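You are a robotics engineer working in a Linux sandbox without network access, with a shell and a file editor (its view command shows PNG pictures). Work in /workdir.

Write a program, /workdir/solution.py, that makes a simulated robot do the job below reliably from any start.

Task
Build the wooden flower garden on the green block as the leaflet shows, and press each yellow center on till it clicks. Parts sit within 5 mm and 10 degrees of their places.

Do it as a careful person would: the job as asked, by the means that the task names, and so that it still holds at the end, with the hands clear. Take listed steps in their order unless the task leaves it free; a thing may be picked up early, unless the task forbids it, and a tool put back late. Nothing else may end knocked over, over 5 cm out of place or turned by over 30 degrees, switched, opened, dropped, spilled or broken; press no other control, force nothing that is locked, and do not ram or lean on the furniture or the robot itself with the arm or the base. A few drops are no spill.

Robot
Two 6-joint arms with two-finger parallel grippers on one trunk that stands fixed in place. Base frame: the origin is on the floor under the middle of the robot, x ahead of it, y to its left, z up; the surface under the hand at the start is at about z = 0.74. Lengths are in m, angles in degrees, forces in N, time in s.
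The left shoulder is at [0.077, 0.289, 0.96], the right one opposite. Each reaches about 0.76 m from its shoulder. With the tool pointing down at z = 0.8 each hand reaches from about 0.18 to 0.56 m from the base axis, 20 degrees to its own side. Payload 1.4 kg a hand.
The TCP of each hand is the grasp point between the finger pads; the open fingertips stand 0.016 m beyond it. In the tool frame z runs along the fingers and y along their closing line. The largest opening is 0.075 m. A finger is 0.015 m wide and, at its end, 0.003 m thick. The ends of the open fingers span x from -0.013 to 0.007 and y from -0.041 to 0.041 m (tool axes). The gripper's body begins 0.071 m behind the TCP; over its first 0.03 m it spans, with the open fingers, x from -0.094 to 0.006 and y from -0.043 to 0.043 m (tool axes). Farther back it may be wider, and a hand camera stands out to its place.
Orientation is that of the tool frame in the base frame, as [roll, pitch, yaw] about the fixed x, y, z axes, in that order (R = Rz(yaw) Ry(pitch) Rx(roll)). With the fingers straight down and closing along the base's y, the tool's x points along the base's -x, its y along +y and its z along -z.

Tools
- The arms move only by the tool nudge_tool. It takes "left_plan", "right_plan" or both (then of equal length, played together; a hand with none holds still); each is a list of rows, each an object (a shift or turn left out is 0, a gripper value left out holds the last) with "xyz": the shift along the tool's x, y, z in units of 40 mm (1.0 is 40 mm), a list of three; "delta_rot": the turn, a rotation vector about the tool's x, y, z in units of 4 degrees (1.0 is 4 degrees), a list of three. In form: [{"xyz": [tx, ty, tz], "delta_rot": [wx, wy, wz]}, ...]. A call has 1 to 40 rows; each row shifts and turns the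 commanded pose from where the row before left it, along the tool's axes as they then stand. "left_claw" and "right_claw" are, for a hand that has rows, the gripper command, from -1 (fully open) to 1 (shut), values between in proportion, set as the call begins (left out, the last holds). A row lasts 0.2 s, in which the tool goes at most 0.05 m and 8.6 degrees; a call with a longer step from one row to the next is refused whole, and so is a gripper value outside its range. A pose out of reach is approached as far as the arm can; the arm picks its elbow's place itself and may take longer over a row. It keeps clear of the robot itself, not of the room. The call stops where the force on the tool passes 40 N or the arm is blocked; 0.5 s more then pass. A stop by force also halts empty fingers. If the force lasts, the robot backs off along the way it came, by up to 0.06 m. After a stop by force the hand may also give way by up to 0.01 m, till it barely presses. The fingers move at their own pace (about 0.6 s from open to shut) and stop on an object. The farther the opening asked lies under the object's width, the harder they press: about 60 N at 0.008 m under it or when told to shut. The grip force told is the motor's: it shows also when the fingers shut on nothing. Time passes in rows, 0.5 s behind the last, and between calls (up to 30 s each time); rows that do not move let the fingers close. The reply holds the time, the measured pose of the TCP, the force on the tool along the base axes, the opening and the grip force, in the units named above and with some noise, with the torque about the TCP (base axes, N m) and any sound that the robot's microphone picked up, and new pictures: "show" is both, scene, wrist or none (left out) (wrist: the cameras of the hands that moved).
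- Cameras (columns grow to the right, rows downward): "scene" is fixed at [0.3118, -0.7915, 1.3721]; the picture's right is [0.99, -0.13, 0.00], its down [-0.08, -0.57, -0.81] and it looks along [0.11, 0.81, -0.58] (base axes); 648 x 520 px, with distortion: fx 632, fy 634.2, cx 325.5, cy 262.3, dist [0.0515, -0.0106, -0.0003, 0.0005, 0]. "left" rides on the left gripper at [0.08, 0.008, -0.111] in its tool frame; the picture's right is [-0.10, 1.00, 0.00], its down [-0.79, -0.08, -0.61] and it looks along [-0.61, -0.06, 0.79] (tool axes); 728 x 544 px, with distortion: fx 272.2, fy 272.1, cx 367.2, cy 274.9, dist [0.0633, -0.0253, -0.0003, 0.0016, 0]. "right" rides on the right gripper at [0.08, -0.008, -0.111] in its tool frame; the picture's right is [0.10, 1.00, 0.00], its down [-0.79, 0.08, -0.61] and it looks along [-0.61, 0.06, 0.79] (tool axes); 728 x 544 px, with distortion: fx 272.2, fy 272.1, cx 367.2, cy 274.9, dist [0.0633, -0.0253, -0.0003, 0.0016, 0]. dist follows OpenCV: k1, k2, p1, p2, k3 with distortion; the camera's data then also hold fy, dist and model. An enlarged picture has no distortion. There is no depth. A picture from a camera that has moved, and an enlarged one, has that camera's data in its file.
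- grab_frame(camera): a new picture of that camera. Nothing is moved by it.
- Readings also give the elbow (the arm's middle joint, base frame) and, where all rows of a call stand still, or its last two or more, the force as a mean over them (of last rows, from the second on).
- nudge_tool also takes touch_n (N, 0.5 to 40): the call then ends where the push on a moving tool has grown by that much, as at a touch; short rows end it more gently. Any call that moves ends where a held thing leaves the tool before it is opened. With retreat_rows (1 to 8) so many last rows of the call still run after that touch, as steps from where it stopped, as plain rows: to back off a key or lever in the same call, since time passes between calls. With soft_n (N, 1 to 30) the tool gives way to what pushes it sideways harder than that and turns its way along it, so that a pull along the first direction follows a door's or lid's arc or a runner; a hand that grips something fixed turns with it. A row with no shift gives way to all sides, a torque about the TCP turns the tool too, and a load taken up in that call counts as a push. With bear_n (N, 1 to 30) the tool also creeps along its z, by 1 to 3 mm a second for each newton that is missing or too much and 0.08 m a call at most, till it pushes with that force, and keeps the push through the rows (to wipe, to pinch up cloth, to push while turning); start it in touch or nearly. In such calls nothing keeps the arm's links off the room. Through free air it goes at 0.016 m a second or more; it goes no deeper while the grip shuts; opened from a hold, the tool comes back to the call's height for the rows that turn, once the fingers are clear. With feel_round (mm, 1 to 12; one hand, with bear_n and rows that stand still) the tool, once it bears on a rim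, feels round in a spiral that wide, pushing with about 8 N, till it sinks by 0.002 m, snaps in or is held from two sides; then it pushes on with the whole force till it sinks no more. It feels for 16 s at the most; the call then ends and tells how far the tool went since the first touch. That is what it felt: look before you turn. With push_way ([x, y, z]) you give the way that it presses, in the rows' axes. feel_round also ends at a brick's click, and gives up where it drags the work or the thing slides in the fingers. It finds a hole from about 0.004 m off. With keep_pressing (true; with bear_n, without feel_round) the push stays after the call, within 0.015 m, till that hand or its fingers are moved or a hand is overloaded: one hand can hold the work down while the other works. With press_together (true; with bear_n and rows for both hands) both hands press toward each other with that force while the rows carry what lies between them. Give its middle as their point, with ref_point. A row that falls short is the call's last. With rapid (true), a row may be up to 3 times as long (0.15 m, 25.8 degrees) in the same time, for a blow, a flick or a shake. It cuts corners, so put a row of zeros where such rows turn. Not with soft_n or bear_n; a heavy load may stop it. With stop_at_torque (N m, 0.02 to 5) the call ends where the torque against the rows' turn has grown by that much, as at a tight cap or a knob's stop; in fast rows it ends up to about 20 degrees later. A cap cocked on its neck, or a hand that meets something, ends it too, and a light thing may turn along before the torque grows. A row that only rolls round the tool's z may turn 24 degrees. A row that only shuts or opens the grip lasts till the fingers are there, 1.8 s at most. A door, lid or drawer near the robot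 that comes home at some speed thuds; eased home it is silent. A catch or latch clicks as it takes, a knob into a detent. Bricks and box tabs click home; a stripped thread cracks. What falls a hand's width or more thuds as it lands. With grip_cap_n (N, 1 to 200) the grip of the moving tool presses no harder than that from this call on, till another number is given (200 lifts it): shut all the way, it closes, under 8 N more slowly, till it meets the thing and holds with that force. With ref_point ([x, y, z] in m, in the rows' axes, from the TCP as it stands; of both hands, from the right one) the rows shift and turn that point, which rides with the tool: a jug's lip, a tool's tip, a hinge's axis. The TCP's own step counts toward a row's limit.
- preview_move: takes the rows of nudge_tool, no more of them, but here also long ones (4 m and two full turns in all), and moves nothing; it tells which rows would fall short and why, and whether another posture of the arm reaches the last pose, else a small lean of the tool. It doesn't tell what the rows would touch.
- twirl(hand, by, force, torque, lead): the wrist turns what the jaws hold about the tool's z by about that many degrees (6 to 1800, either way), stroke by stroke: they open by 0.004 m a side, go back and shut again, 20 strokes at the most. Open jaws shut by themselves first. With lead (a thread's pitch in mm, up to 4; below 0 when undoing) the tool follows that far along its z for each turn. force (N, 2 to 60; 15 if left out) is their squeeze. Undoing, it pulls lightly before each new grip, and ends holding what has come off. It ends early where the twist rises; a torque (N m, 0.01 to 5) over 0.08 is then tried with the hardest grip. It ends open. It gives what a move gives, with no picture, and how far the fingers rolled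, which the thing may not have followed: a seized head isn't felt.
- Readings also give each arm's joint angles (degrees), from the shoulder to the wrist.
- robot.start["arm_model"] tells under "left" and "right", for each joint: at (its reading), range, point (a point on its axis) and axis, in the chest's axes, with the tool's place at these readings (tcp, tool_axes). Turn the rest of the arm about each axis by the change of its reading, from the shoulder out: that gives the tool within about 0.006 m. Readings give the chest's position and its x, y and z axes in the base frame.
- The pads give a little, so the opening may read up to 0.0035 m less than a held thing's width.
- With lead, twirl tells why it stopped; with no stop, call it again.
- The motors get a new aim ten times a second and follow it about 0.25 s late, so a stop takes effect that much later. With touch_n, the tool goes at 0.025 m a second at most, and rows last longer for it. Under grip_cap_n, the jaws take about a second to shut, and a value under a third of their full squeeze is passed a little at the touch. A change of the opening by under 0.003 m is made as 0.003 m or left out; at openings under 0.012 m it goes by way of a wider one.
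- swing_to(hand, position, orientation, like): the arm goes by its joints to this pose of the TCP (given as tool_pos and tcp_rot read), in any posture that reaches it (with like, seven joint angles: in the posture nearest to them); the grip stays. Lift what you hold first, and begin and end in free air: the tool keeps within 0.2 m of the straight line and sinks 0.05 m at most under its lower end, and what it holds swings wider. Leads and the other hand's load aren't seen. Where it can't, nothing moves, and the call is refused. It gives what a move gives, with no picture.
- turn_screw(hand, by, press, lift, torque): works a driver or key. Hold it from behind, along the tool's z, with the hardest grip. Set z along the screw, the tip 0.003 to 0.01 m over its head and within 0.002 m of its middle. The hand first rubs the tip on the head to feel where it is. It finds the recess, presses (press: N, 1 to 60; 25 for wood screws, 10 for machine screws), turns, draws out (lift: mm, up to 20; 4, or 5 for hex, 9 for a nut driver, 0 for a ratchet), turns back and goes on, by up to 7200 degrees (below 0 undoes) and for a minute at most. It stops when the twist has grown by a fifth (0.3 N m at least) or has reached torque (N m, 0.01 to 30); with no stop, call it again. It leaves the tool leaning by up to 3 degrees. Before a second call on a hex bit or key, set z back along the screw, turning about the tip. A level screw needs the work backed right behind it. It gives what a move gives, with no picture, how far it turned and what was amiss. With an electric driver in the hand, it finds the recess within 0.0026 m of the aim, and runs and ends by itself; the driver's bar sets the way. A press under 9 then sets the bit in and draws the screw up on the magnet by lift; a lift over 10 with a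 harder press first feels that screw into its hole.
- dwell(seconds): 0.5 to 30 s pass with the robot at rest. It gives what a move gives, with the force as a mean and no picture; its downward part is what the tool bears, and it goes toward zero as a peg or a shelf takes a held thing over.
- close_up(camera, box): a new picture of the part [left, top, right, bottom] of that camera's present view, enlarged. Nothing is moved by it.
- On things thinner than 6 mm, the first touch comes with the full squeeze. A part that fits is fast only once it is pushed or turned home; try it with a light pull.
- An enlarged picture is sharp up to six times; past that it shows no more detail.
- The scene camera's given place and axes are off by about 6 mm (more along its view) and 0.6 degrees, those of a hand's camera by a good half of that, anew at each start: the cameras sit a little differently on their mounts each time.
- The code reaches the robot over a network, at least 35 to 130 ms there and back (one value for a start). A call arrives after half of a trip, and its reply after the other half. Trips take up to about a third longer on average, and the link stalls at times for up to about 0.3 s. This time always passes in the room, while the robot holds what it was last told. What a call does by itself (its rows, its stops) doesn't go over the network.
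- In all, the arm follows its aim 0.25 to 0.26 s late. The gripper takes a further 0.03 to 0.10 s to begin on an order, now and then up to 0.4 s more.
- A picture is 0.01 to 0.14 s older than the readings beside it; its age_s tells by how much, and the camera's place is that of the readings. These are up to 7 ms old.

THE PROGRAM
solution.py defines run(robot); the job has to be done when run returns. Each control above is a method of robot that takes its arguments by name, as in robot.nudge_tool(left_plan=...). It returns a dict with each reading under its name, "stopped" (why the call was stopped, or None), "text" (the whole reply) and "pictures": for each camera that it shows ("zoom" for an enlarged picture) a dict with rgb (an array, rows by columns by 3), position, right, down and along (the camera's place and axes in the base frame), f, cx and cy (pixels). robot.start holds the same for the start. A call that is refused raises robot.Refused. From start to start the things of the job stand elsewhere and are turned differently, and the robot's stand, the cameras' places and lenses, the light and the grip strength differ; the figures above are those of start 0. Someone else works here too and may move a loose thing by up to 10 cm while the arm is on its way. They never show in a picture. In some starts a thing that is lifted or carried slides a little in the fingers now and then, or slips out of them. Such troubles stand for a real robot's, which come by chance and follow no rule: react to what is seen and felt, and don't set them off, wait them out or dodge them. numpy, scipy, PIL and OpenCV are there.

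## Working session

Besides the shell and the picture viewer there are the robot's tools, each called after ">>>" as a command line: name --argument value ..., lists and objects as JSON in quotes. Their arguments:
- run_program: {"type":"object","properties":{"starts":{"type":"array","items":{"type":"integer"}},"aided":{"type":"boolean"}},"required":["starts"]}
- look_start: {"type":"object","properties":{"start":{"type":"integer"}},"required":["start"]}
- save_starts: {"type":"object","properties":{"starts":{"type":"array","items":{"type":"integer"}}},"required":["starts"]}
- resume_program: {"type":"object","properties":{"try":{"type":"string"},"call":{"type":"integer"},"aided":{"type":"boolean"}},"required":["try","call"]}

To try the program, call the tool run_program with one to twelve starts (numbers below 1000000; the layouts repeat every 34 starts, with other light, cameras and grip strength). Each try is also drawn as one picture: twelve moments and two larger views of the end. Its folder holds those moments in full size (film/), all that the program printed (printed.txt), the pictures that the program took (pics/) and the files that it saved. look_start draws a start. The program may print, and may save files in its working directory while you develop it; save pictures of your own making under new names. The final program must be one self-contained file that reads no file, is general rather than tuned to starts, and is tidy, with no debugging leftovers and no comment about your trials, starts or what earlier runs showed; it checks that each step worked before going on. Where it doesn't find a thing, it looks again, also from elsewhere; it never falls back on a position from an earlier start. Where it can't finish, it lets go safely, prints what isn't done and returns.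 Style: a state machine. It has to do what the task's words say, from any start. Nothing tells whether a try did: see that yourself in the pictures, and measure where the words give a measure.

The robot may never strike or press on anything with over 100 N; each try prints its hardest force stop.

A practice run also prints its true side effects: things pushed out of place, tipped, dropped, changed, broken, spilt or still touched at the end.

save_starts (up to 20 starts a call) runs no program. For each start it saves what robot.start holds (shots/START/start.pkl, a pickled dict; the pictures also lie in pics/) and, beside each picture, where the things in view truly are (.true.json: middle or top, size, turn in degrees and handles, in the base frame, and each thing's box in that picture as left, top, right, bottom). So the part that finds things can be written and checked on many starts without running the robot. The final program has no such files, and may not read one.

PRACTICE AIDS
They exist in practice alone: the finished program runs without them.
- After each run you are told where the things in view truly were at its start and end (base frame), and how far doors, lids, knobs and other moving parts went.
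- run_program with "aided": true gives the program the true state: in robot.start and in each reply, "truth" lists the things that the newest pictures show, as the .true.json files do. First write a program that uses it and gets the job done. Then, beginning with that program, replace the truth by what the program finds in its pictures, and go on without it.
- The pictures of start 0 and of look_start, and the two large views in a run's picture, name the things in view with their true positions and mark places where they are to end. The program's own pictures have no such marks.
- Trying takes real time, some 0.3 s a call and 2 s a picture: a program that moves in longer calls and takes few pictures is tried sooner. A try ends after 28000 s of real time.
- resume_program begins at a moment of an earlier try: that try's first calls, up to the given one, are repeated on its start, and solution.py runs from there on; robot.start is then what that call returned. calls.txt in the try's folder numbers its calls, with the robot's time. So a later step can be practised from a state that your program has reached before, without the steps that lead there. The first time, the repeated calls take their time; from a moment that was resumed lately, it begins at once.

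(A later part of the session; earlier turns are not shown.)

```bash
cd /workdir; cat src/c_vision.py src/d_belief.py src/e_arm.py
```

```text
# --------------------------------------------------------------------------
# Pictures, and fitting outlines to them
# --------------------------------------------------------------------------

# Hue (degrees) from, to; saturation from, to; and how gradually the saturation counts.
COLOURS = {
    'purple': (-115, -45, 0.26, 1.1, 0.1),
    'pink': (-46, -3, 0.22, 0.64, 0.1),
    'red': (-13, 12, 0.58, 1.1, 0.14),
    'wood': (19, 41, 0.39, 0.72, 0.3),
    'yellow': (33, 64, 0.46, 1.1, 0.15),
    'lawn': (55, 94, 0.30, 1.1, 0.1),
    'green': (91, 160, 0.22, 1.1, 0.1),
}


def ramp(x, at, width):
    return np.clip(0.5 + (x - at) / width, 0, 1)


def likeness(rgb, colour, lenient=False):
    """From 0 to 1, how well each pixel (floats of 0 to 255) has the named colour, if lenient also in tinted light."""
    hue, sat, value = cv2.split(cv2.cvtColor(np.float32(rgb) / 255, cv2.COLOR_RGB2HSV))
    if colour == 'white':
        return (1 - ramp(sat, 0.35, 0.25)) * ramp(value, 0.2, 0.08)
    if colour in ('dark', 'hole'):
        return 1 - ramp(value, value.min(axis=1, keepdims=True) * 0.5 + value.max(axis=1, keepdims=True) * 0.5, 0.05)
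    first, last, pale, vivid, soft = COLOURS[colour]
    if lenient:
        first, last, pale, vivid = first - 13, last + 13, pale * 0.5, vivid + 0.15
    if colour == 'green':  # deep shade turns it olive
        first = first - 34 * (1 - ramp(value, 0.27, 0.16))
    off = np.abs(wrap(hue - (first + last) / 2, 360))
    return ((1 - ramp(off, (last - first) / 2, 6)) * ramp(sat, pale, soft) * (1 - ramp(sat, vivid, 0.1))
            * ramp(value * sat, 0.022, 0.016))


class Picture:
    def __init__(self, data):
        self.rgb = np.float32(data['rgb'])
        self.height, self.width = self.rgb.shape[:2]
        self.f = data['f']
        self.K = np.array([[self.f, 0, data['cx'] - 0.5], [0, data.get('fy', self.f), data['cy'] - 0.5], [0, 0, 1.0]])
        self.dist = np.array(data.get('dist', np.zeros(5)), float)
        u, _, v = np.linalg.svd(np.array([data['right'], data['down'], data['along']], float).T)
        self.told = pose(data['position'], u @ v)
        self.masks = {}

    def project(self, points):
        """Pixels of points that are given in the camera's frame."""
        depth = np.maximum(points[..., 2], 1e-3)
        x, y = points[..., 0] / depth, points[..., 1] / depth
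        r = np.minimum(x * x + y * y, 3.2)
        k1, k2, p1, p2, k3 = self.dist
        gain = 1 + r * (k1 + r * (k2 + r * k3))
        return np.stack([self.K[0, 0] * (x * gain + 2 * p1 * x * y + p2 * (r + 2 * x * x)) + self.K[0, 2],
                         self.K[1, 1] * (y * gain + p1 * (r + 2 * y * y) + 2 * p2 * x * y) + self.K[1, 2]], -1)

    def rays(self, pixels):
        flat = cv2.undistortPointsIter(np.asarray(pixels, float).reshape(-1, 1, 2), self.K, self.dist,
                                       None, None, (3, 25, 1e-6))[:, 0]
        return unit(np.c_[flat, np.ones(len(flat))])

    def shows(self, pixels, border=3):
        return ((pixels > border).all(-1) & (pixels[..., 0] < self.width - 1 - border)
                & (pixels[..., 1] < self.height - 1 - border))

    def mask(self, colour):
        if colour not in self.masks:
            self.masks[colour] = likeness(cv2.GaussianBlur(self.rgb, (0, 0), 0.7), colour) > 0.5
        return self.masks[colour]

    def edges(self, pixels, normals, reach, colour, crease):
        """Offsets along the normals at which the colour ends, or just changes at a crease; else nan."""
        step, depth = 0.5, int(min(7 + self.f / 150, 18))
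        end = np.ceil(reach.max() + depth * step + 1)
        ticks = np.arange(-end, end + 0.1, step)
        grid = np.float32(pixels[:, None] + normals[:, None] * ticks[None, :, None])
        along = np.float32(normals[:, None, ::-1] * [1, -1])
        cuts = sum(cv2.remap(self.rgb, grid + along * k, None, cv2.INTER_LINEAR, borderMode=cv2.BORDER_REPLICATE)
                   for k in (-1, 0, 1)) / 3
        light, change = cuts.sum(2) + 10, 0
        brightening = np.roll(light, -5, 1) / np.roll(light, 5, 1)
        for lenient in (False, True) if colour in COLOURS else (False,):
            like = likeness(cuts, colour, lenient)
            inside = np.max([np.roll(like, k, 1) for k in range(3, depth + 1)], 0)
            outside = np.mean([np.roll(like, -k, 1) for k in range(4, 8)], 0)
            if colour == 'green':  # the lawn behind a green part is much the lighter
                outside *= 1 - ramp(brightening, 1.35, 0.3)
            if colour == 'lawn' and lenient:  # it tints its own shadow
                outside *= ramp(brightening, 0.5, 0.2)
            step_down = inside - outside * np.where(crease, 0.2, 0.5 if colour == 'white' else 1)[:, None]
            change = np.maximum(change, step_down * (0.6 if lenient else 1))
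        slope = norm(gaussian_filter1d(cuts, 1.6, axis=1, order=1), axis=2)
        peak = (slope >= np.roll(slope, 1, 1)) & (slope > np.roll(slope, -1, 1))
        valid = peak & (change > 0.3) & (slope > 1.0) & (np.abs(ticks) <= reach[:, None]) & self.shows(grid, 2)
        score = valid * change * slope * np.exp(-(ticks / reach[:, None]) ** 2)
        rows, best = np.arange(len(pixels)), np.clip(score.argmax(1), 1, len(ticks) - 2)
        before, at, after = (slope[rows, best + k] for k in (-1, 0, 1))
        offset = ticks[best] + step * 0.5 * (before - after) / (before - 2 * at + after - 1e-6)
        strongest = (slope * (np.abs(ticks - ticks[best, None]) < depth * step * 0.7)).max(1)
        return np.where((score[rows, best] > 0) & (at > 0.6 * strongest), offset, np.nan)


def cone(points):
    """Outline of a convex lump from the origin: corner numbers and outward plane normals."""
    rays = unit(points)
    axis = unit(rays.mean(0))
    across = unit(np.cross(axis, [0.3, 0.9, 0.1]))
    flat = np.c_[rays @ across, rays @ np.cross(axis, across)] / np.maximum(rays @ axis, 0.02)[:, None]
    order = cv2.convexHull(np.float32(flat * 1000), returnPoints=False).ravel()
    normals = unit(np.cross(rays[order], rays[np.roll(order, -1)]))
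    return order, normals * -np.sign((normals @ axis).sum())


def covered(points, hulls, margin):
    """Which points (camera frame) lie in line with one of the cones, or within an angle of it."""
    rays, hidden = unit(points), np.zeros(len(points), bool)
    for normals in hulls:
        hidden |= (rays @ normals.T).max(1) < margin
    return hidden


class Outline:
    """Points on the outline of a shape at pose T in a picture's camera frame, where no screen hides it."""

    def __init__(self, picture, shape, T, screens=()):
        corners = apply(T, shape.points)
        rays = unit(corners)
        groups = [(shape.lumps, shape.colours, False)]
        if T[:3, 2] @ unit(corners.mean(0)) < -0.2:
            groups += [(shape.tops, shape.colours, True), (shape.rims, ['hole'] * len(shape.rims), False)]
        loops, bodies = [], []
        for pieces, colours, crease in groups:
            hulls = [cone(corners[piece]) for piece in pieces]
            bodies = bodies or [normals for _, normals in hulls]
            for k, (order, normals) in enumerate(hulls):
                others = [other for j, (_, other) in enumerate(hulls) if j != k]
                loops.append((pieces[k][order], normals, colours[k], others, crease))
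        found = []
        for first, normals, colour, others, crease in loops:
            ends = corners[first], corners[np.roll(first, -1)]
            run = np.r_[0, np.cumsum(norm(rays[first] - rays[np.roll(first, -1)], axis=1))]
            count = int(np.clip(run[-1] * picture.f / 4, 14, 500))
            at = (np.arange(count) + 0.5) * run[-1] / count
            edge = np.searchsorted(run, at) - 1
            way = (ends[1] - ends[0])[edge]
            points = ends[0][edge] + way * ((at - run[edge]) / np.diff(run)[edge])[:, None]
            beside = unit(points) + normals[edge] * 2 / picture.f
            keep = ~covered(beside, others, 0) & (points[:, 2] > 0.015)
            if crease:
                keep &= covered(points, bodies, -1.0 / picture.f)
            found.append((points[keep], way[keep], normals[edge][keep], np.full(keep.sum(), colour, object),
                          np.full(keep.sum(), crease)))
        points, way, normals, colours, creases = (np.concatenate(column) for column in zip(*found))
        pixels = picture.project(points)
        keep = picture.shows(pixels)
        for screen, place in screens:
            back = inv(place)
            keep[keep] = ~screen.hides(back[:3, 3], apply(back, points[keep]), 0.7 * MM + 0.3 / picture.f,
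                                       None if shape.colours[-1] == 'dark' else shape.colours[-1])
        points, way, normals = points[keep], way[keep], normals[keep]
        self.pixels, self.colours, self.creases = pixels[keep], colours[keep], creases[keep]
        self.faint = self.creases | (self.colours != shape.colours[-1])
        across = unit(picture.project(points + 1e-4 * unit(way)) - self.pixels)[:, ::-1] * [1, -1]
        outward = picture.project(points + 1e-4 * normals) - self.pixels
        self.normals = across * np.sign((outward * across).sum(1))[:, None]
        self.picture, self.points, self.T = picture, apply(inv(T), points), T

    def slopes(self):
        """How fast each point moves along its normal with each part of the shape's twist."""
        moved = [self.picture.project(apply(self.T @ twist_pose(step), self.points)) for step in np.eye(6) * 1e-5]
        return ((np.array(moved) - self.pixels) * self.normals).sum(2).T / 1e-5

    def measure(self, reach):
        offsets = np.full(len(self.points), np.nan)
        for colour in set(self.colours):
            own = self.colours == colour
            offsets[own] = self.picture.edges(self.pixels[own], self.normals[own], reach[own], colour,
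                                              self.creases[own])
        return offsets


class Fit:
    """The pose T of a shape in the camera's frame that best explains a picture.

    It weighs in a guess and its covariance, and searches no wider than the covariance
    `scope`.  Afterwards `support` is the share of the outline found where it should be.
    """

    def __init__(self, picture, shape, guess, cov, screens=(), start=None, scope=None):
        self.T = guess if start is None else start
        self.cov, self.support, self.count, self.expected = cov, 0.0, 0, 0
        self.guess, self.trust, self.grain = guess, inv(cov), 0.2 + picture.f / 4000
        for loose in (2.2, 1.3, 0.7, 0.35, 0.15, 0.05, 0.0, 0.0):
            self.outline = Outline(picture, shape, self.T, screens)
            self.expected = len(self.outline.points)
            if self.expected < 6:
                self.support, self.count = 0.0, 0
                return
            slopes = self.outline.slopes()
            doubts = [np.einsum('ij,jk,ik->i', slopes, limit, slopes) for limit in (cov, scope) if limit is not None]
            doubt = np.minimum(np.sqrt(np.min(doubts, 0)), 30) * loose
            self.offsets = self.outline.measure(doubt + 1.5 + 4 * self.grain)
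            self.improve(slopes, doubt, 1 if loose else self.support ** 3)

    def improve(self, slopes, doubt, faith):
        """Robust least squares for the pose and for a slight swelling of the outline."""
        rim = self.outline.colours == 'hole'
        rows = np.c_[slopes, np.where(rim, 0, 0.5 * self.grain)]
        grains = np.where(rim, 2.0, 1.0) * self.grain
        widths = np.maximum(grains * 1.5, doubt * 0.25)
        seen = np.isfinite(self.offsets)
        offsets = np.where(seen, self.offsets, 0)
        prior = np.eye(7)
        prior[:6, :6] = self.trust
        pull = prior @ np.r_[pose_twist(inv(self.T) @ self.guess), 0]
        step = np.zeros(7)
        for slack in (4, 2, 1.3, 1, 1):
            miss = (offsets - rows @ step) / (widths * slack)
            weight = faith * seen / (2 + len(seen) / 60) / np.maximum(grains, widths / 2) ** 2 / (1 + miss ** 2) ** 1.5
            knowledge = rows.T @ (rows * weight[:, None]) + prior
            step = np.linalg.solve(knowledge, rows.T @ (weight * offsets) + pull)
        self.good = good = seen & (np.abs(offsets - rows @ step) < 3 * grains)
        self.T = self.T @ twist_pose(step)
        self.cov = inv(knowledge)[:6, :6]
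        self.count, self.support = int(good.sum()), good.sum() / max((good | ~self.outline.faint).sum(), 1)

    def confirms(self, point, radius):
        """Whether the outline was found around a point of the shape."""
        found = self.good[norm(self.outline.points - point, axis=1) < radius]
        return found.sum() >= max(4, 0.55 * len(found))

# --------------------------------------------------------------------------
# What the program believes: one Kalman filter over arms, cameras and things
# --------------------------------------------------------------------------

class Belief:
    def __init__(self):
        self.frames, self.cov = [], np.zeros((0, 0))

    def admit(self, frame, size):
        self.frames.append(frame)
        self.cov = np.pad(self.cov, (0, size))
        return slice(len(self.cov) - size, len(self.cov))

    def relation(self, camera, body):
        """The body's pose in the camera's frame, its covariance, and the gain of a sight of it."""
        T = inv(camera.world()) @ body.world()
        levers = body.levers() - carry(T) @ camera.levers()
        cov = levers @ self.cov @ levers.T + spread(0.1, 0.08)
        return T, cov, self.cov @ levers.T @ inv(cov)

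    def learn(self, camera, body, fit, for_good=True):
        """Take in a fit; if not for good, it moves the estimates but makes them no surer."""
        T, cov, gain = self.relation(camera, body)
        step = gain @ pose_twist(inv(T) @ fit.T)
        for frame in self.frames:
            frame.correct(step[frame.slot])
        if for_good:
            self.cov -= gain @ (cov - fit.cov) @ gain.T
            self.cov = (self.cov + self.cov.T) / 2


class Frame:
    """An uncertain pose within a parent frame, or within the base frame."""

    def __init__(self, belief, size=6):
        self.belief, self.slot = belief, belief.admit(self, size)
        self.parent, self.local = None, np.eye(4)

    def put(self, parent, local, cov):
        """Forget what was known and start again from this pose."""
        self.parent, self.local = parent, local
        self.belief.cov[self.slot, :] = self.belief.cov[:, self.slot] = 0
        self.doubt(cov)

    def doubt(self, cov):
        self.belief.cov[self.slot, self.slot] += cov

    def world(self):
        return self.parent.world() @ self.local if self.parent else self.local

    def levers(self):
        """How this frame's twist depends on all that the filter estimates."""
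        levers = carry(self.local) @ self.parent.levers() if self.parent else np.zeros((6, len(self.belief.cov)))
        levers[:, self.slot] += np.eye(6)
        return levers

    def correct(self, step):
        self.local = self.local @ twist_pose(step)

# --------------------------------------------------------------------------
# An arm: moving it in spite of soft joints, and knowing where it truly is
# --------------------------------------------------------------------------

FULL_OPENING = 0.075
FRICTION_LAG = np.array([[-0.2, -0.85, -0.45, -0.45, -0.33, -0.35], [0.13, 0.6, 0.6, 0.25, 0.27, 0.28]]) * DEG
STIFFNESS = np.array([80, 80, 80, 10, 10, 10.0])  # of the joints, in N m per radian
BACKLASH = np.array([0.115, 0.04, 0.01, 0.02, 0.05, 0.045]) * DEG
SAG = np.array([0, 0.045, 0, 0.45, 0.7, 0]) * DEG
WANDER = np.array([0.07, 0.05, 0.05, 0.1, 0.1, 0.12]) * DEG
ARM_DOUBT = np.diag(np.r_[np.array([1.5, 1.5, 1.5, 2.2, 2.2, 2.2, 0, 0.04, 0.04, 0.25, 0.4, 0]) * DEG, WANDER,
                          np.full(3, 4 * MM), np.full(3, 0.6 * DEG)] ** 2)


def weight_torques(q, side):
    """Roughly what the arm's own weight puts on each joint, in N m."""
    joints, T = arm_chain(q, side)
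    masses = np.vstack([joints, apply(T, [-0.04, 0, -0.1])]) @ rot_z(side * q[0])
    levers = [[12.3, 6.2, 7.0, 6.9][k:] @ (masses[k + 1:] - masses[k]) for k in range(4)]
    return np.array([0, *(lever[0] for lever in levers[:3]), -side * levers[3][1] * np.cos(q[1:4].sum()), 0])


def push_torques(q, side, point, force):
    """The joint torques that make a point of the tool frame push with a force."""
    places = np.array([apply(forward(q + step, side), point) for step in np.vstack([np.zeros(6), np.eye(6) * 1e-5])])
    return (places[1:] - places[0]) @ force / 1e-5


class Arm(Frame):
    """The tool's frame.

    The filter estimates what the readings miss: per joint an offset, a sag under
    weight and an error that wanders with the posture, and the shoulder's true pose.
    """

    def __init__(self, robot, belief, name):
        super().__init__(belief, 24)
        self.robot, self.name, self.side = robot, name, 1 if name == 'right' else -1
        self.errors = np.r_[np.zeros(6), SAG, np.zeros(12)]
        self.doubt(ARM_DOUBT)
        self.lag, self.loose, self.burden, self.q = FRICTION_LAG.copy(), np.zeros(6), np.zeros(6), None
        self.clicks = 0
        self.read(robot.start)
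        self.aim, self.adrift = self.told, False

    def true_pose(self, q, errors=None):
        offset, sag, wander, mount = (self.errors if errors is None else errors).reshape(4, 6)
        T = forward(q + self.loose + offset + wander + sag * (weight_torques(q, self.side) + self.burden), self.side)
        return shifted(twist_pose(mount) @ shifted(T, -shoulder(self.side)), shoulder(self.side))

    def posture(self, T, rounds=3):
        """The readings at which the tool is truly at T, or None out of reach."""
        told = T
        for _ in range(rounds):
            q = inverse(told, self.side)
            if q is None:
                return None
            told = told @ inv(self.true_pose(q)) @ T
        return inverse(told, self.side)

    def world(self):
        return self.true_pose(self.q)

    def levers(self):
        levers, back = np.zeros((6, len(self.belief.cov))), inv(self.world())
        levers[:, self.slot] = np.transpose([pose_twist(back @ self.true_pose(self.q, self.errors + step)) / 1e-5
                                             for step in np.eye(24) * 1e-5])
        return levers

    def correct(self, step):
        self.errors = self.errors + step

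    def arrive(self, q):
        """Account for a change of the joint readings."""
        if self.q is not None:
            self.loose = np.clip(self.loose - (q - self.q), -BACKLASH, BACKLASH)
            travel = np.abs(q - self.q)
            kept = np.exp(-travel.max() / (25 * DEG)) * (1 - 0.25 * np.minimum(travel / (0.3 * DEG), 1))
            own = np.arange(12, 18) + self.slot.start
            self.errors[12:18] *= kept
            self.belief.cov[own, :] *= kept[:, None]
            self.belief.cov[:, own] *= kept
            self.belief.cov[own, own] += (1 - kept ** 2) * WANDER ** 2
        self.q = q

    def read(self, reply):
        name = self.name
        turn = Rotation.from_euler('xyz', reply[name + '_tcp_rot'], degrees=True).as_matrix()
        self.told = pose(reply[name + '_tool_pos'], turn)
        q = inverse(self.told, self.side)
        self.arrive(np.delete(reply[name + '_joint angles'], 2) * DEG if q is None else q)
        self.opening, self.squeeze = reply[name + '_opening'], reply[name + '_finger_force']
        self.force, self.reply = np.array(reply[name + '_ft_force']), reply
        self.clicks += any(line.startswith('heard') and ('snap' in line or 'click' in line)
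                           for line in reply['text'].splitlines())

    def send(self, aims, still=0, **options):
        """Take the commanded pose through the aims, one row each.  False if that was cut short."""
        aims = list(aims) + [aims[-1] if len(aims) else self.aim] * still
        for first in range(0, len(aims), 40):
            rows = []
            for aim in aims[first:first + 40]:
                step = pose_twist(inv(self.aim) @ aim)
                rows.append({'xyz': (step[:3] / 0.04).tolist(), 'delta_rot': (step[3:] / (4 * DEG)).tolist()})
                self.aim = aim
            self.read(self.robot.nudge_tool(**{self.name + '_plan': rows}, **options))
            if self.reply['stopped'] or 'out of reach' in self.reply['text']:
                self.aim, self.adrift = self.told, True
                return False
        return True

    def resync(self):
        """A stop leaves the commanded pose unknown; this sets it anew.  Free air only."""
        told, reply, name = self.told, self.reply, self.name
        self.read(self.robot.swing_to(hand=name, position=reply[name + '_tool_pos'],
                                      orientation=reply[name + '_tcp_rot'], like=reply[name + '_joint angles']))
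        self.aim, self.lag = told, FRICTION_LAG.copy()

    def follow(self, path, stride, free, **options):
        """Go through joint postures.  Each command leads by its joint's lag, which is learnt in free air."""
        here, command = self.q, inverse(self.aim, self.side)
        command, aims = here if command is None else command, [self.aim]
        for goal in path:
            self.arrive(here)
            travel, forth = np.abs(goal - here), (goal > here).astype(int)
            lead = np.where(travel > 0.04 * DEG, self.lag[forth, range(6)], command - here)
            for target, length in ((here + lead, 0.04), (goal + lead, stride)):
                ends = [forward(command + (target - command) * share, self.side) for share in np.linspace(0, 1, 5)]
                steps = np.array([pose_twist(inv(a) @ b) for a, b in zip(ends, ends[1:])])
                rows = 4 * max(norm(steps[:, :3], axis=1).max(), norm(steps[:, 3:], axis=1).max() / 3.3) / length
                shares = np.linspace(0, 1, int(rows) + 2)[1:] if rows > 0.002 else []
                aims += [forward(command + (target - command) * share, self.side) for share in shares]
                command = target
            start, here = here, goal
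        done = self.send(aims[1:], **{'still': 1, **options})
        if done and free:
            slid = (travel > 0.3 * DEG) & ((self.q - start) * (goal - start) > 0)
            self.lag[forth, range(6)] += 0.7 * slid * np.clip(goal - self.q, -0.5 * DEG, 0.5 * DEG)
            self.lag = np.clip(self.lag, FRICTION_LAG - 0.7 * DEG, FRICTION_LAG + 0.7 * DEG)
        return done
```

```bash
cd /workdir; cat src/f_things.py src/g_sight.py
```

```text
# --------------------------------------------------------------------------
# The things of the job
# --------------------------------------------------------------------------

HOLE_DEPTH = 18
CELL = 2 * MM


class Rest:
    """A way in which a shape can lie on the table, and its coloured footprint from above."""

    def __init__(self, shape, colour, turn, symmetry):
        self.symmetry = symmetry
        self.T = pose([0, 0, TABLE - (shape.points @ turn[2]).min()], turn)
        lumps = [apply(self.T, shape.points[lump]) for lump, own in zip(shape.lumps, shape.colours) if own == colour]
        corners = np.vstack(lumps)
        middle = (corners.min(0) + corners.max(0)) / 2
        self.T[:2, 3] -= middle[:2]
        self.height = (middle[2] + corners[:, 2].max()) / 2
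        self.lumps = [(lump - middle)[:, :2] for lump in lumps]
        self.reach = max(norm(lump, axis=1).max() for lump in self.lumps)
        steps = int(np.ceil(2 * np.pi / symmetry * self.reach / (7 * MM)))
        self.yaws = np.arange(steps) * 2 * np.pi / symmetry / steps
        rivals = 1 if symmetry > 1 else 2 if self.reach > 0.04 else 10  # a footprint leaves these turns open
        self.rival_turns = np.arange(rivals) * 2 * np.pi / rivals

    @functools.lru_cache(maxsize=None)
    def stamp(self, yaw):
        """A filter that answers 1 where the colour fills the footprint and not the band around it."""
        half = int(self.reach / CELL) + 7
        inside = np.zeros((2 * half + 1, 2 * half + 1), np.uint8)
        for lump in self.lumps:
            cells = lump @ rot_z(yaw)[:2, :2].T / CELL + half
            cv2.fillConvexPoly(inside, cv2.convexHull(np.int32(cells[:, ::-1] * 8)), 1, shift=3)
        away = cv2.distanceTransform(1 - inside, cv2.DIST_L2, 3)
        band = (away > 2) & (away < 6)
        return np.float32(inside / inside.sum() - band / band.sum())


class Kind:
    """What things of a kind share.  Symmetry is the number of equal turns about the upright axis.

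    A hold is the place of the finger pads (mm), the hand's heading (degrees) and the width (mm).
    """

    def __init__(self, shape, colour, symmetry, holds=(), lying=(), stands=True):
        self.shape, self.colour, self.symmetry, self.holds = shape, colour, symmetry, holds
        self.support = 0.5 if colour in ('wood', 'white') else 0.68
        self.rests = [Rest(shape, colour, np.eye(3), symmetry)] * stands
        self.rests += [Rest(shape, colour, turn, 1) for turn in lying]


ROUND = 24
KINDS = {
    'lawn': Kind(LAWN, 'lawn', 1),
    'holder': Kind(HOLDER, 'wood', 1),
    'fence': Kind(fence_shape(), 'white', 2, [((x, 0, 47), 0, 6) for x in (-54, -36, -18, 0, 18)], stands=False),
    'toadstool': Kind(TOADSTOOL, 'red', ROUND, [((0, 0, 36), 0, 32)], [rot_y(72.5 * DEG)]),
    'leaf': Kind(leaf_shape(), 'green', 2, [((0, 0, 8), 90, 60), ((-17, 0, 8), 0, 20), ((17, 0, 8), 0, 20)]),
    'center': Kind(CENTER, 'yellow', ROUND, [((0, 0, 8), 0, 19)]),
    **{name + ' stem': Kind(stem_shape(height), 'green', ROUND, [((0, 0, height - 36), 0, 8)], stands=False)
       for name, height in STEM_HEIGHTS.items()},
    **{colour + ' blossom': Kind(blossom_shape(colour), colour, 6, [((0, 0, 8), 90, 55)])
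       for colour in ('pink', 'purple', 'red')},
}


class Thing(Frame):
    """A block or part.  Its parent is the hand or thing that carries it; on the table it has none."""

    def __init__(self, belief, name):
        super().__init__(belief)
        self.name, self.kind, self.shape = name, KINDS[name], KINDS[name].shape
        self.eyes, self.placed, self.packed = [], False, name in HOLDER_PLACES

    @property
    def found(self):
        return bool(self.eyes) and (not isinstance(self.parent, Thing) or self.parent.found)

    @property
    def certain(self):
        """Seen from two places well apart, which rules out a likeness printed on the leaflet."""
        return self.found and (self.parent is not None or norm(np.ptp(self.eyes, axis=0)) > 0.04)

    @property
    def upright(self):
        return tilt_of(self.world()) < 25 * DEG

    def lay(self, T, shift=60, turn=25):
        """Believe it to lie on the table at T, give or take so many mm and degrees."""
        self.put(None, T, np.zeros((6, 6)))
        self.stir(shift, turn)

    def stir(self, shift=2, turn=3):
        """Allow for a loose thing having been nudged."""
        if self.parent is None:
            lever = carry(pose(self.local[:3, 3] - apply(self.local, self.shape.middle), self.local[:3, :3]))
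            self.doubt(lever @ spread([shift, shift, 0.3], [0.15, 0.15, turn]) @ lever.T)
        elif self.packed:
            self.doubt(spread(0.6, [1.2, 0.3, 0.5] if self.name == 'fence' else 2.5))

    def handy(self):
        """The pose to grip it at.  The fence has play in the holder and is tipped away from the stems."""
        if self.name != 'fence' or not self.packed:
            return self.world()
        return self.world() @ at_mm(z=9) @ pose(turn=rot_x(4 * DEG)) @ at_mm(z=-9)

    def cloud(self):
        return apply(self.world(), self.shape.cloud)

# --------------------------------------------------------------------------
# Seeing: keeping the belief in step with the pictures
# --------------------------------------------------------------------------

SEARCH_GRID = np.stack(np.meshgrid(np.arange(0.14, 0.76, CELL), np.arange(-0.66, 0.46, CELL), 0, indexing='ij'),
                       -1)[:, :, 0]


def peaks(answers, least, apart):
    """The cells of the highest few answers."""
    for _ in range(4):
        row, column = np.unravel_index(answers.argmax(), answers.shape)
        if answers[row, column] < least:
            return
        yield row, column
        cv2.circle(answers, (int(column), int(row)), int(apart / CELL) + 2, 0, -1)


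class Hand(Arm):
    """An arm with its camera, whose true mount is found from how the fingers show."""

    def __init__(self, robot, belief, name):
        super().__init__(robot, belief, name)
        picture = Picture(robot.start['pictures'][name])
        self.camera, self.has_bearings = Frame(belief), False
        self.mishaps = []  # tool poses at which something went wrong
        self.camera.put(self, inv(self.told) @ picture.told, spread(3, 0.35))
        guess, cov, _ = belief.relation(self.camera, self)
        palm = Shape('dark', [box((-99, 9), (-70, 70), (-100, -42))])
        fit = Fit(picture, finger_shape(round(self.opening / MM), False), guess, cov, [(palm, guess)])
        if fit.support > 0.5:
            belief.learn(self.camera, self, fit)

    @property
    def shape(self):
        return finger_shape(round(self.opening / MM), True)


class View:
    """One picture of a hand's camera, held against the believed things."""

    def __init__(self, hand, data, things):
        self.hand, self.picture, self.things = hand, Picture(data), things
        self.belief, self.camera = hand.belief, hand.camera

    def screens(self, thing):
        back = inv(self.camera.world())
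        others = [other for other in self.things if other.found and other is not thing]
        return [(other.shape, back @ other.world()) for other in (self.hand, *others)]

    def sees(self, points, screens):
        """Which points of the camera's frame are in the picture and behind no screen."""
        free = self.picture.shows(self.picture.project(points)) & (points[:, 2] > 0.02)
        for screen, place in screens:
            back = inv(place)
            free[free] = ~screen.hides(back[:3, 3], apply(back, points[free]), 0.5 * MM)
        return free

    def filled(self, thing, T=None):
        """The share of a thing that is in sight, and the share of that which shows its colour."""
        T = inv(self.camera.world()) @ thing.world() if T is None else T
        points = apply(T, thing.shape.core(thing.kind.colour))
        free = self.sees(points + unit(points) * -4 * MM, self.screens(thing))
        if not free.any():
            return 0.0, 0.0
        columns, rows = np.int32(self.picture.project(points[free]) + 0.5).T
        return free.mean(), self.picture.mask(thing.kind.colour)[rows, columns].mean()

    def fit(self, thing, restarts=0, start=None, least=None):
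        """The best fit of a thing near where it is believed to be, or near a start.  None if it is poor."""
        guess, cov, _ = self.belief.relation(self.camera, thing)
        scope = None if start is None else spread(3 + 40 * thing.shape.radius, 4)
        screens, dice = self.screens(thing), np.random.default_rng(0)
        best = Fit(self.picture, thing.shape, guess, cov, screens, start, scope)
        for attempt in range(restarts):
            if best.support > 0.96:
                break
            if start is None and (attempt % 3 != 1 or best.support < 0.25):
                around, scatter, scope = guess, cov * (attempt > 0), cov / 6
            elif best.support > 0.25:
                around, scatter, scope = best.T, best.cov * 100, best.cov * 400
            else:
                break
            around = around @ twist_pose(dice.multivariate_normal(np.zeros(6), scatter))
            best = max(best, Fit(self.picture, thing.shape, guess, cov, screens, around, scope),
                       key=lambda fit: fit.count)
        change = pose_twist(inv(guess) @ best.T)
        good = best.support > (least or thing.kind.support) and best.count >= 9 and change @ inv(cov) @ change < 45
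        return best if good else None

    def observe(self, thing, restarts=0, start=None):
        return self.accept(thing, self.fit(thing, restarts, start))

    def glance(self, thing):
        """Let a fit move a thing's estimate, but leave the last word to a closer view."""
        fit = self.fit(thing, 6)
        if fit:
            self.belief.learn(self.camera, thing, fit, for_good=False)
        return fit

    def accept(self, thing, fit):
        """Learn from a fit, if there is one.  A large correction is fitted anew before it counts."""
        if fit and norm(pose_twist(inv(fit.guess) @ fit.T)[3:5]) > 1.5 * DEG:
            self.belief.learn(self.camera, thing, fit, for_good=False)
            fit = self.fit(thing, 6, fit.T) or fit
        if fit:
            self.belief.learn(self.camera, thing, fit)
            thing.eyes.append(self.camera.world()[:3, 3])
        return fit

    def guesses(self, thing):
        """Sets of rival poses on the table where a thing's colour has the form of its footprint."""
        picture, back = self.picture, inv(self.camera.world())
        mask = np.float32(picture.mask(thing.kind.colour))
        for other in self.things:
            if other.found and other is not thing and other.kind.colour == thing.kind.colour:
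                pixels = picture.project(apply(back @ other.world(), other.shape.points))
                for lump in other.shape.lumps:
                    cv2.fillConvexPoly(mask, cv2.convexHull(np.int32(np.clip(pixels[lump], -3000, 3000))), 0)
        for rest in thing.kind.rests:
            grid = apply(back, SEARCH_GRID + rest.height * UP)
            above = cv2.remap(mask, np.float32(picture.project(grid)), None, cv2.INTER_LINEAR) * (grid[..., 2] > 0.03)
            answers = np.array([cv2.filter2D(above, -1, rest.stamp(yaw), borderType=cv2.BORDER_CONSTANT)
                                for yaw in rest.yaws])
            for cell in peaks(answers.max(0), 0.42 if thing.name != 'holder' else 0.3, rest.reach):
                yaw = rest.yaws[answers[:, cell[0], cell[1]].argmax()]
                yield [pose(SEARCH_GRID[cell], rot_z(yaw + turn)) @ rest.T for turn in rest.rival_turns]

    def merit(self, thing, fit):
        """How well the picture bears a fit out.  The holder is known best by the stems that stand in it."""
        stems = [other.name for other in self.things if other.packed and 'stem' in other.name]
        if not fit or thing.name != 'holder' or not stems:
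            return fit.count * fit.support if fit else 0
        posts = [(*HOLDER_PLACES[name], z) for name in stems for z in range(6, 50, 4)]
        pixels = self.picture.project(apply(fit.T, np.array(posts) * MM))
        columns, rows = np.int32(pixels[self.picture.shows(pixels)] + 0.5).T
        return fit.count * (self.picture.mask('green')[rows, columns].sum() / len(posts) - 0.3)

    def find(self, thing):
        """Search for a thing whose place is not known."""
        back, holder = inv(self.camera.world()), self.things[1]
        if thing.packed and holder.found:
            thing.put(holder, at_mm(*HOLDER_PLACES[thing.name], -HOLE_DEPTH), np.zeros((6, 6)))
            thing.stir()
            if self.filled(thing)[1] > 0.3 and self.observe(thing, 2):
                return True
        finds = []
        for T in itertools.chain.from_iterable(self.guesses(thing)):
            thing.lay(T)
            fit = self.fit(thing, 3, back @ T)
            if self.merit(thing, fit) > 0:
                sight, coloured = self.filled(thing, fit.T)
                if sight > 0.6 and coloured > thing.kind.support - 0.15:
                    finds.append((-self.merit(thing, fit), T, fit.T))
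        for _, T, start in sorted(finds, key=COST):
            thing.lay(T)
            if self.observe(thing, 0, start):
                return True
        return False

    def take_bearings(self, lawn):
        """The lawn block tells how far off a hand's readings are.  False if this picture cannot be trusted."""
        if not lawn.found:
            return self.find(lawn)
        if self.accept(lawn, self.fit(lawn, 2, least=0.58 if self.hand.has_bearings else None)):
            return True
        if self.hand.has_bearings and self.filled(lawn)[0] < 0.5:
            return True
        for rivals in self.guesses(lawn):
            T = min(rivals, key=lambda T: abs(wrap(yaw_of(T) - yaw_of(lawn.world()))))
            start = inv(self.camera.world()) @ T
            for _ in range(2):
                if self.observe(lawn, 3, start):
                    return True
                self.hand.doubt(ARM_DOUBT / 10)
                lawn.doubt(spread([40, 40, 0], [0, 0, 15]))
        return False

    def review(self):
        """Check every thing that is not in a hand or in its place, and search for the missing."""
        if not self.take_bearings(self.things[0]):
            return
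        self.hand.has_bearings = True
        loose = [thing for thing in self.things[1:] if not thing.placed and not isinstance(thing.parent, Hand)]
        for thing in loose:
            if thing.found and not self.observe(thing):
                sight, coloured = self.filled(thing)
                if sight > 0.6 and coloured < 0.3 or sight > 0.8 and not thing.certain:
                    thing.eyes = []
        for thing in loose:
            if not thing.found:
                self.find(thing)
```

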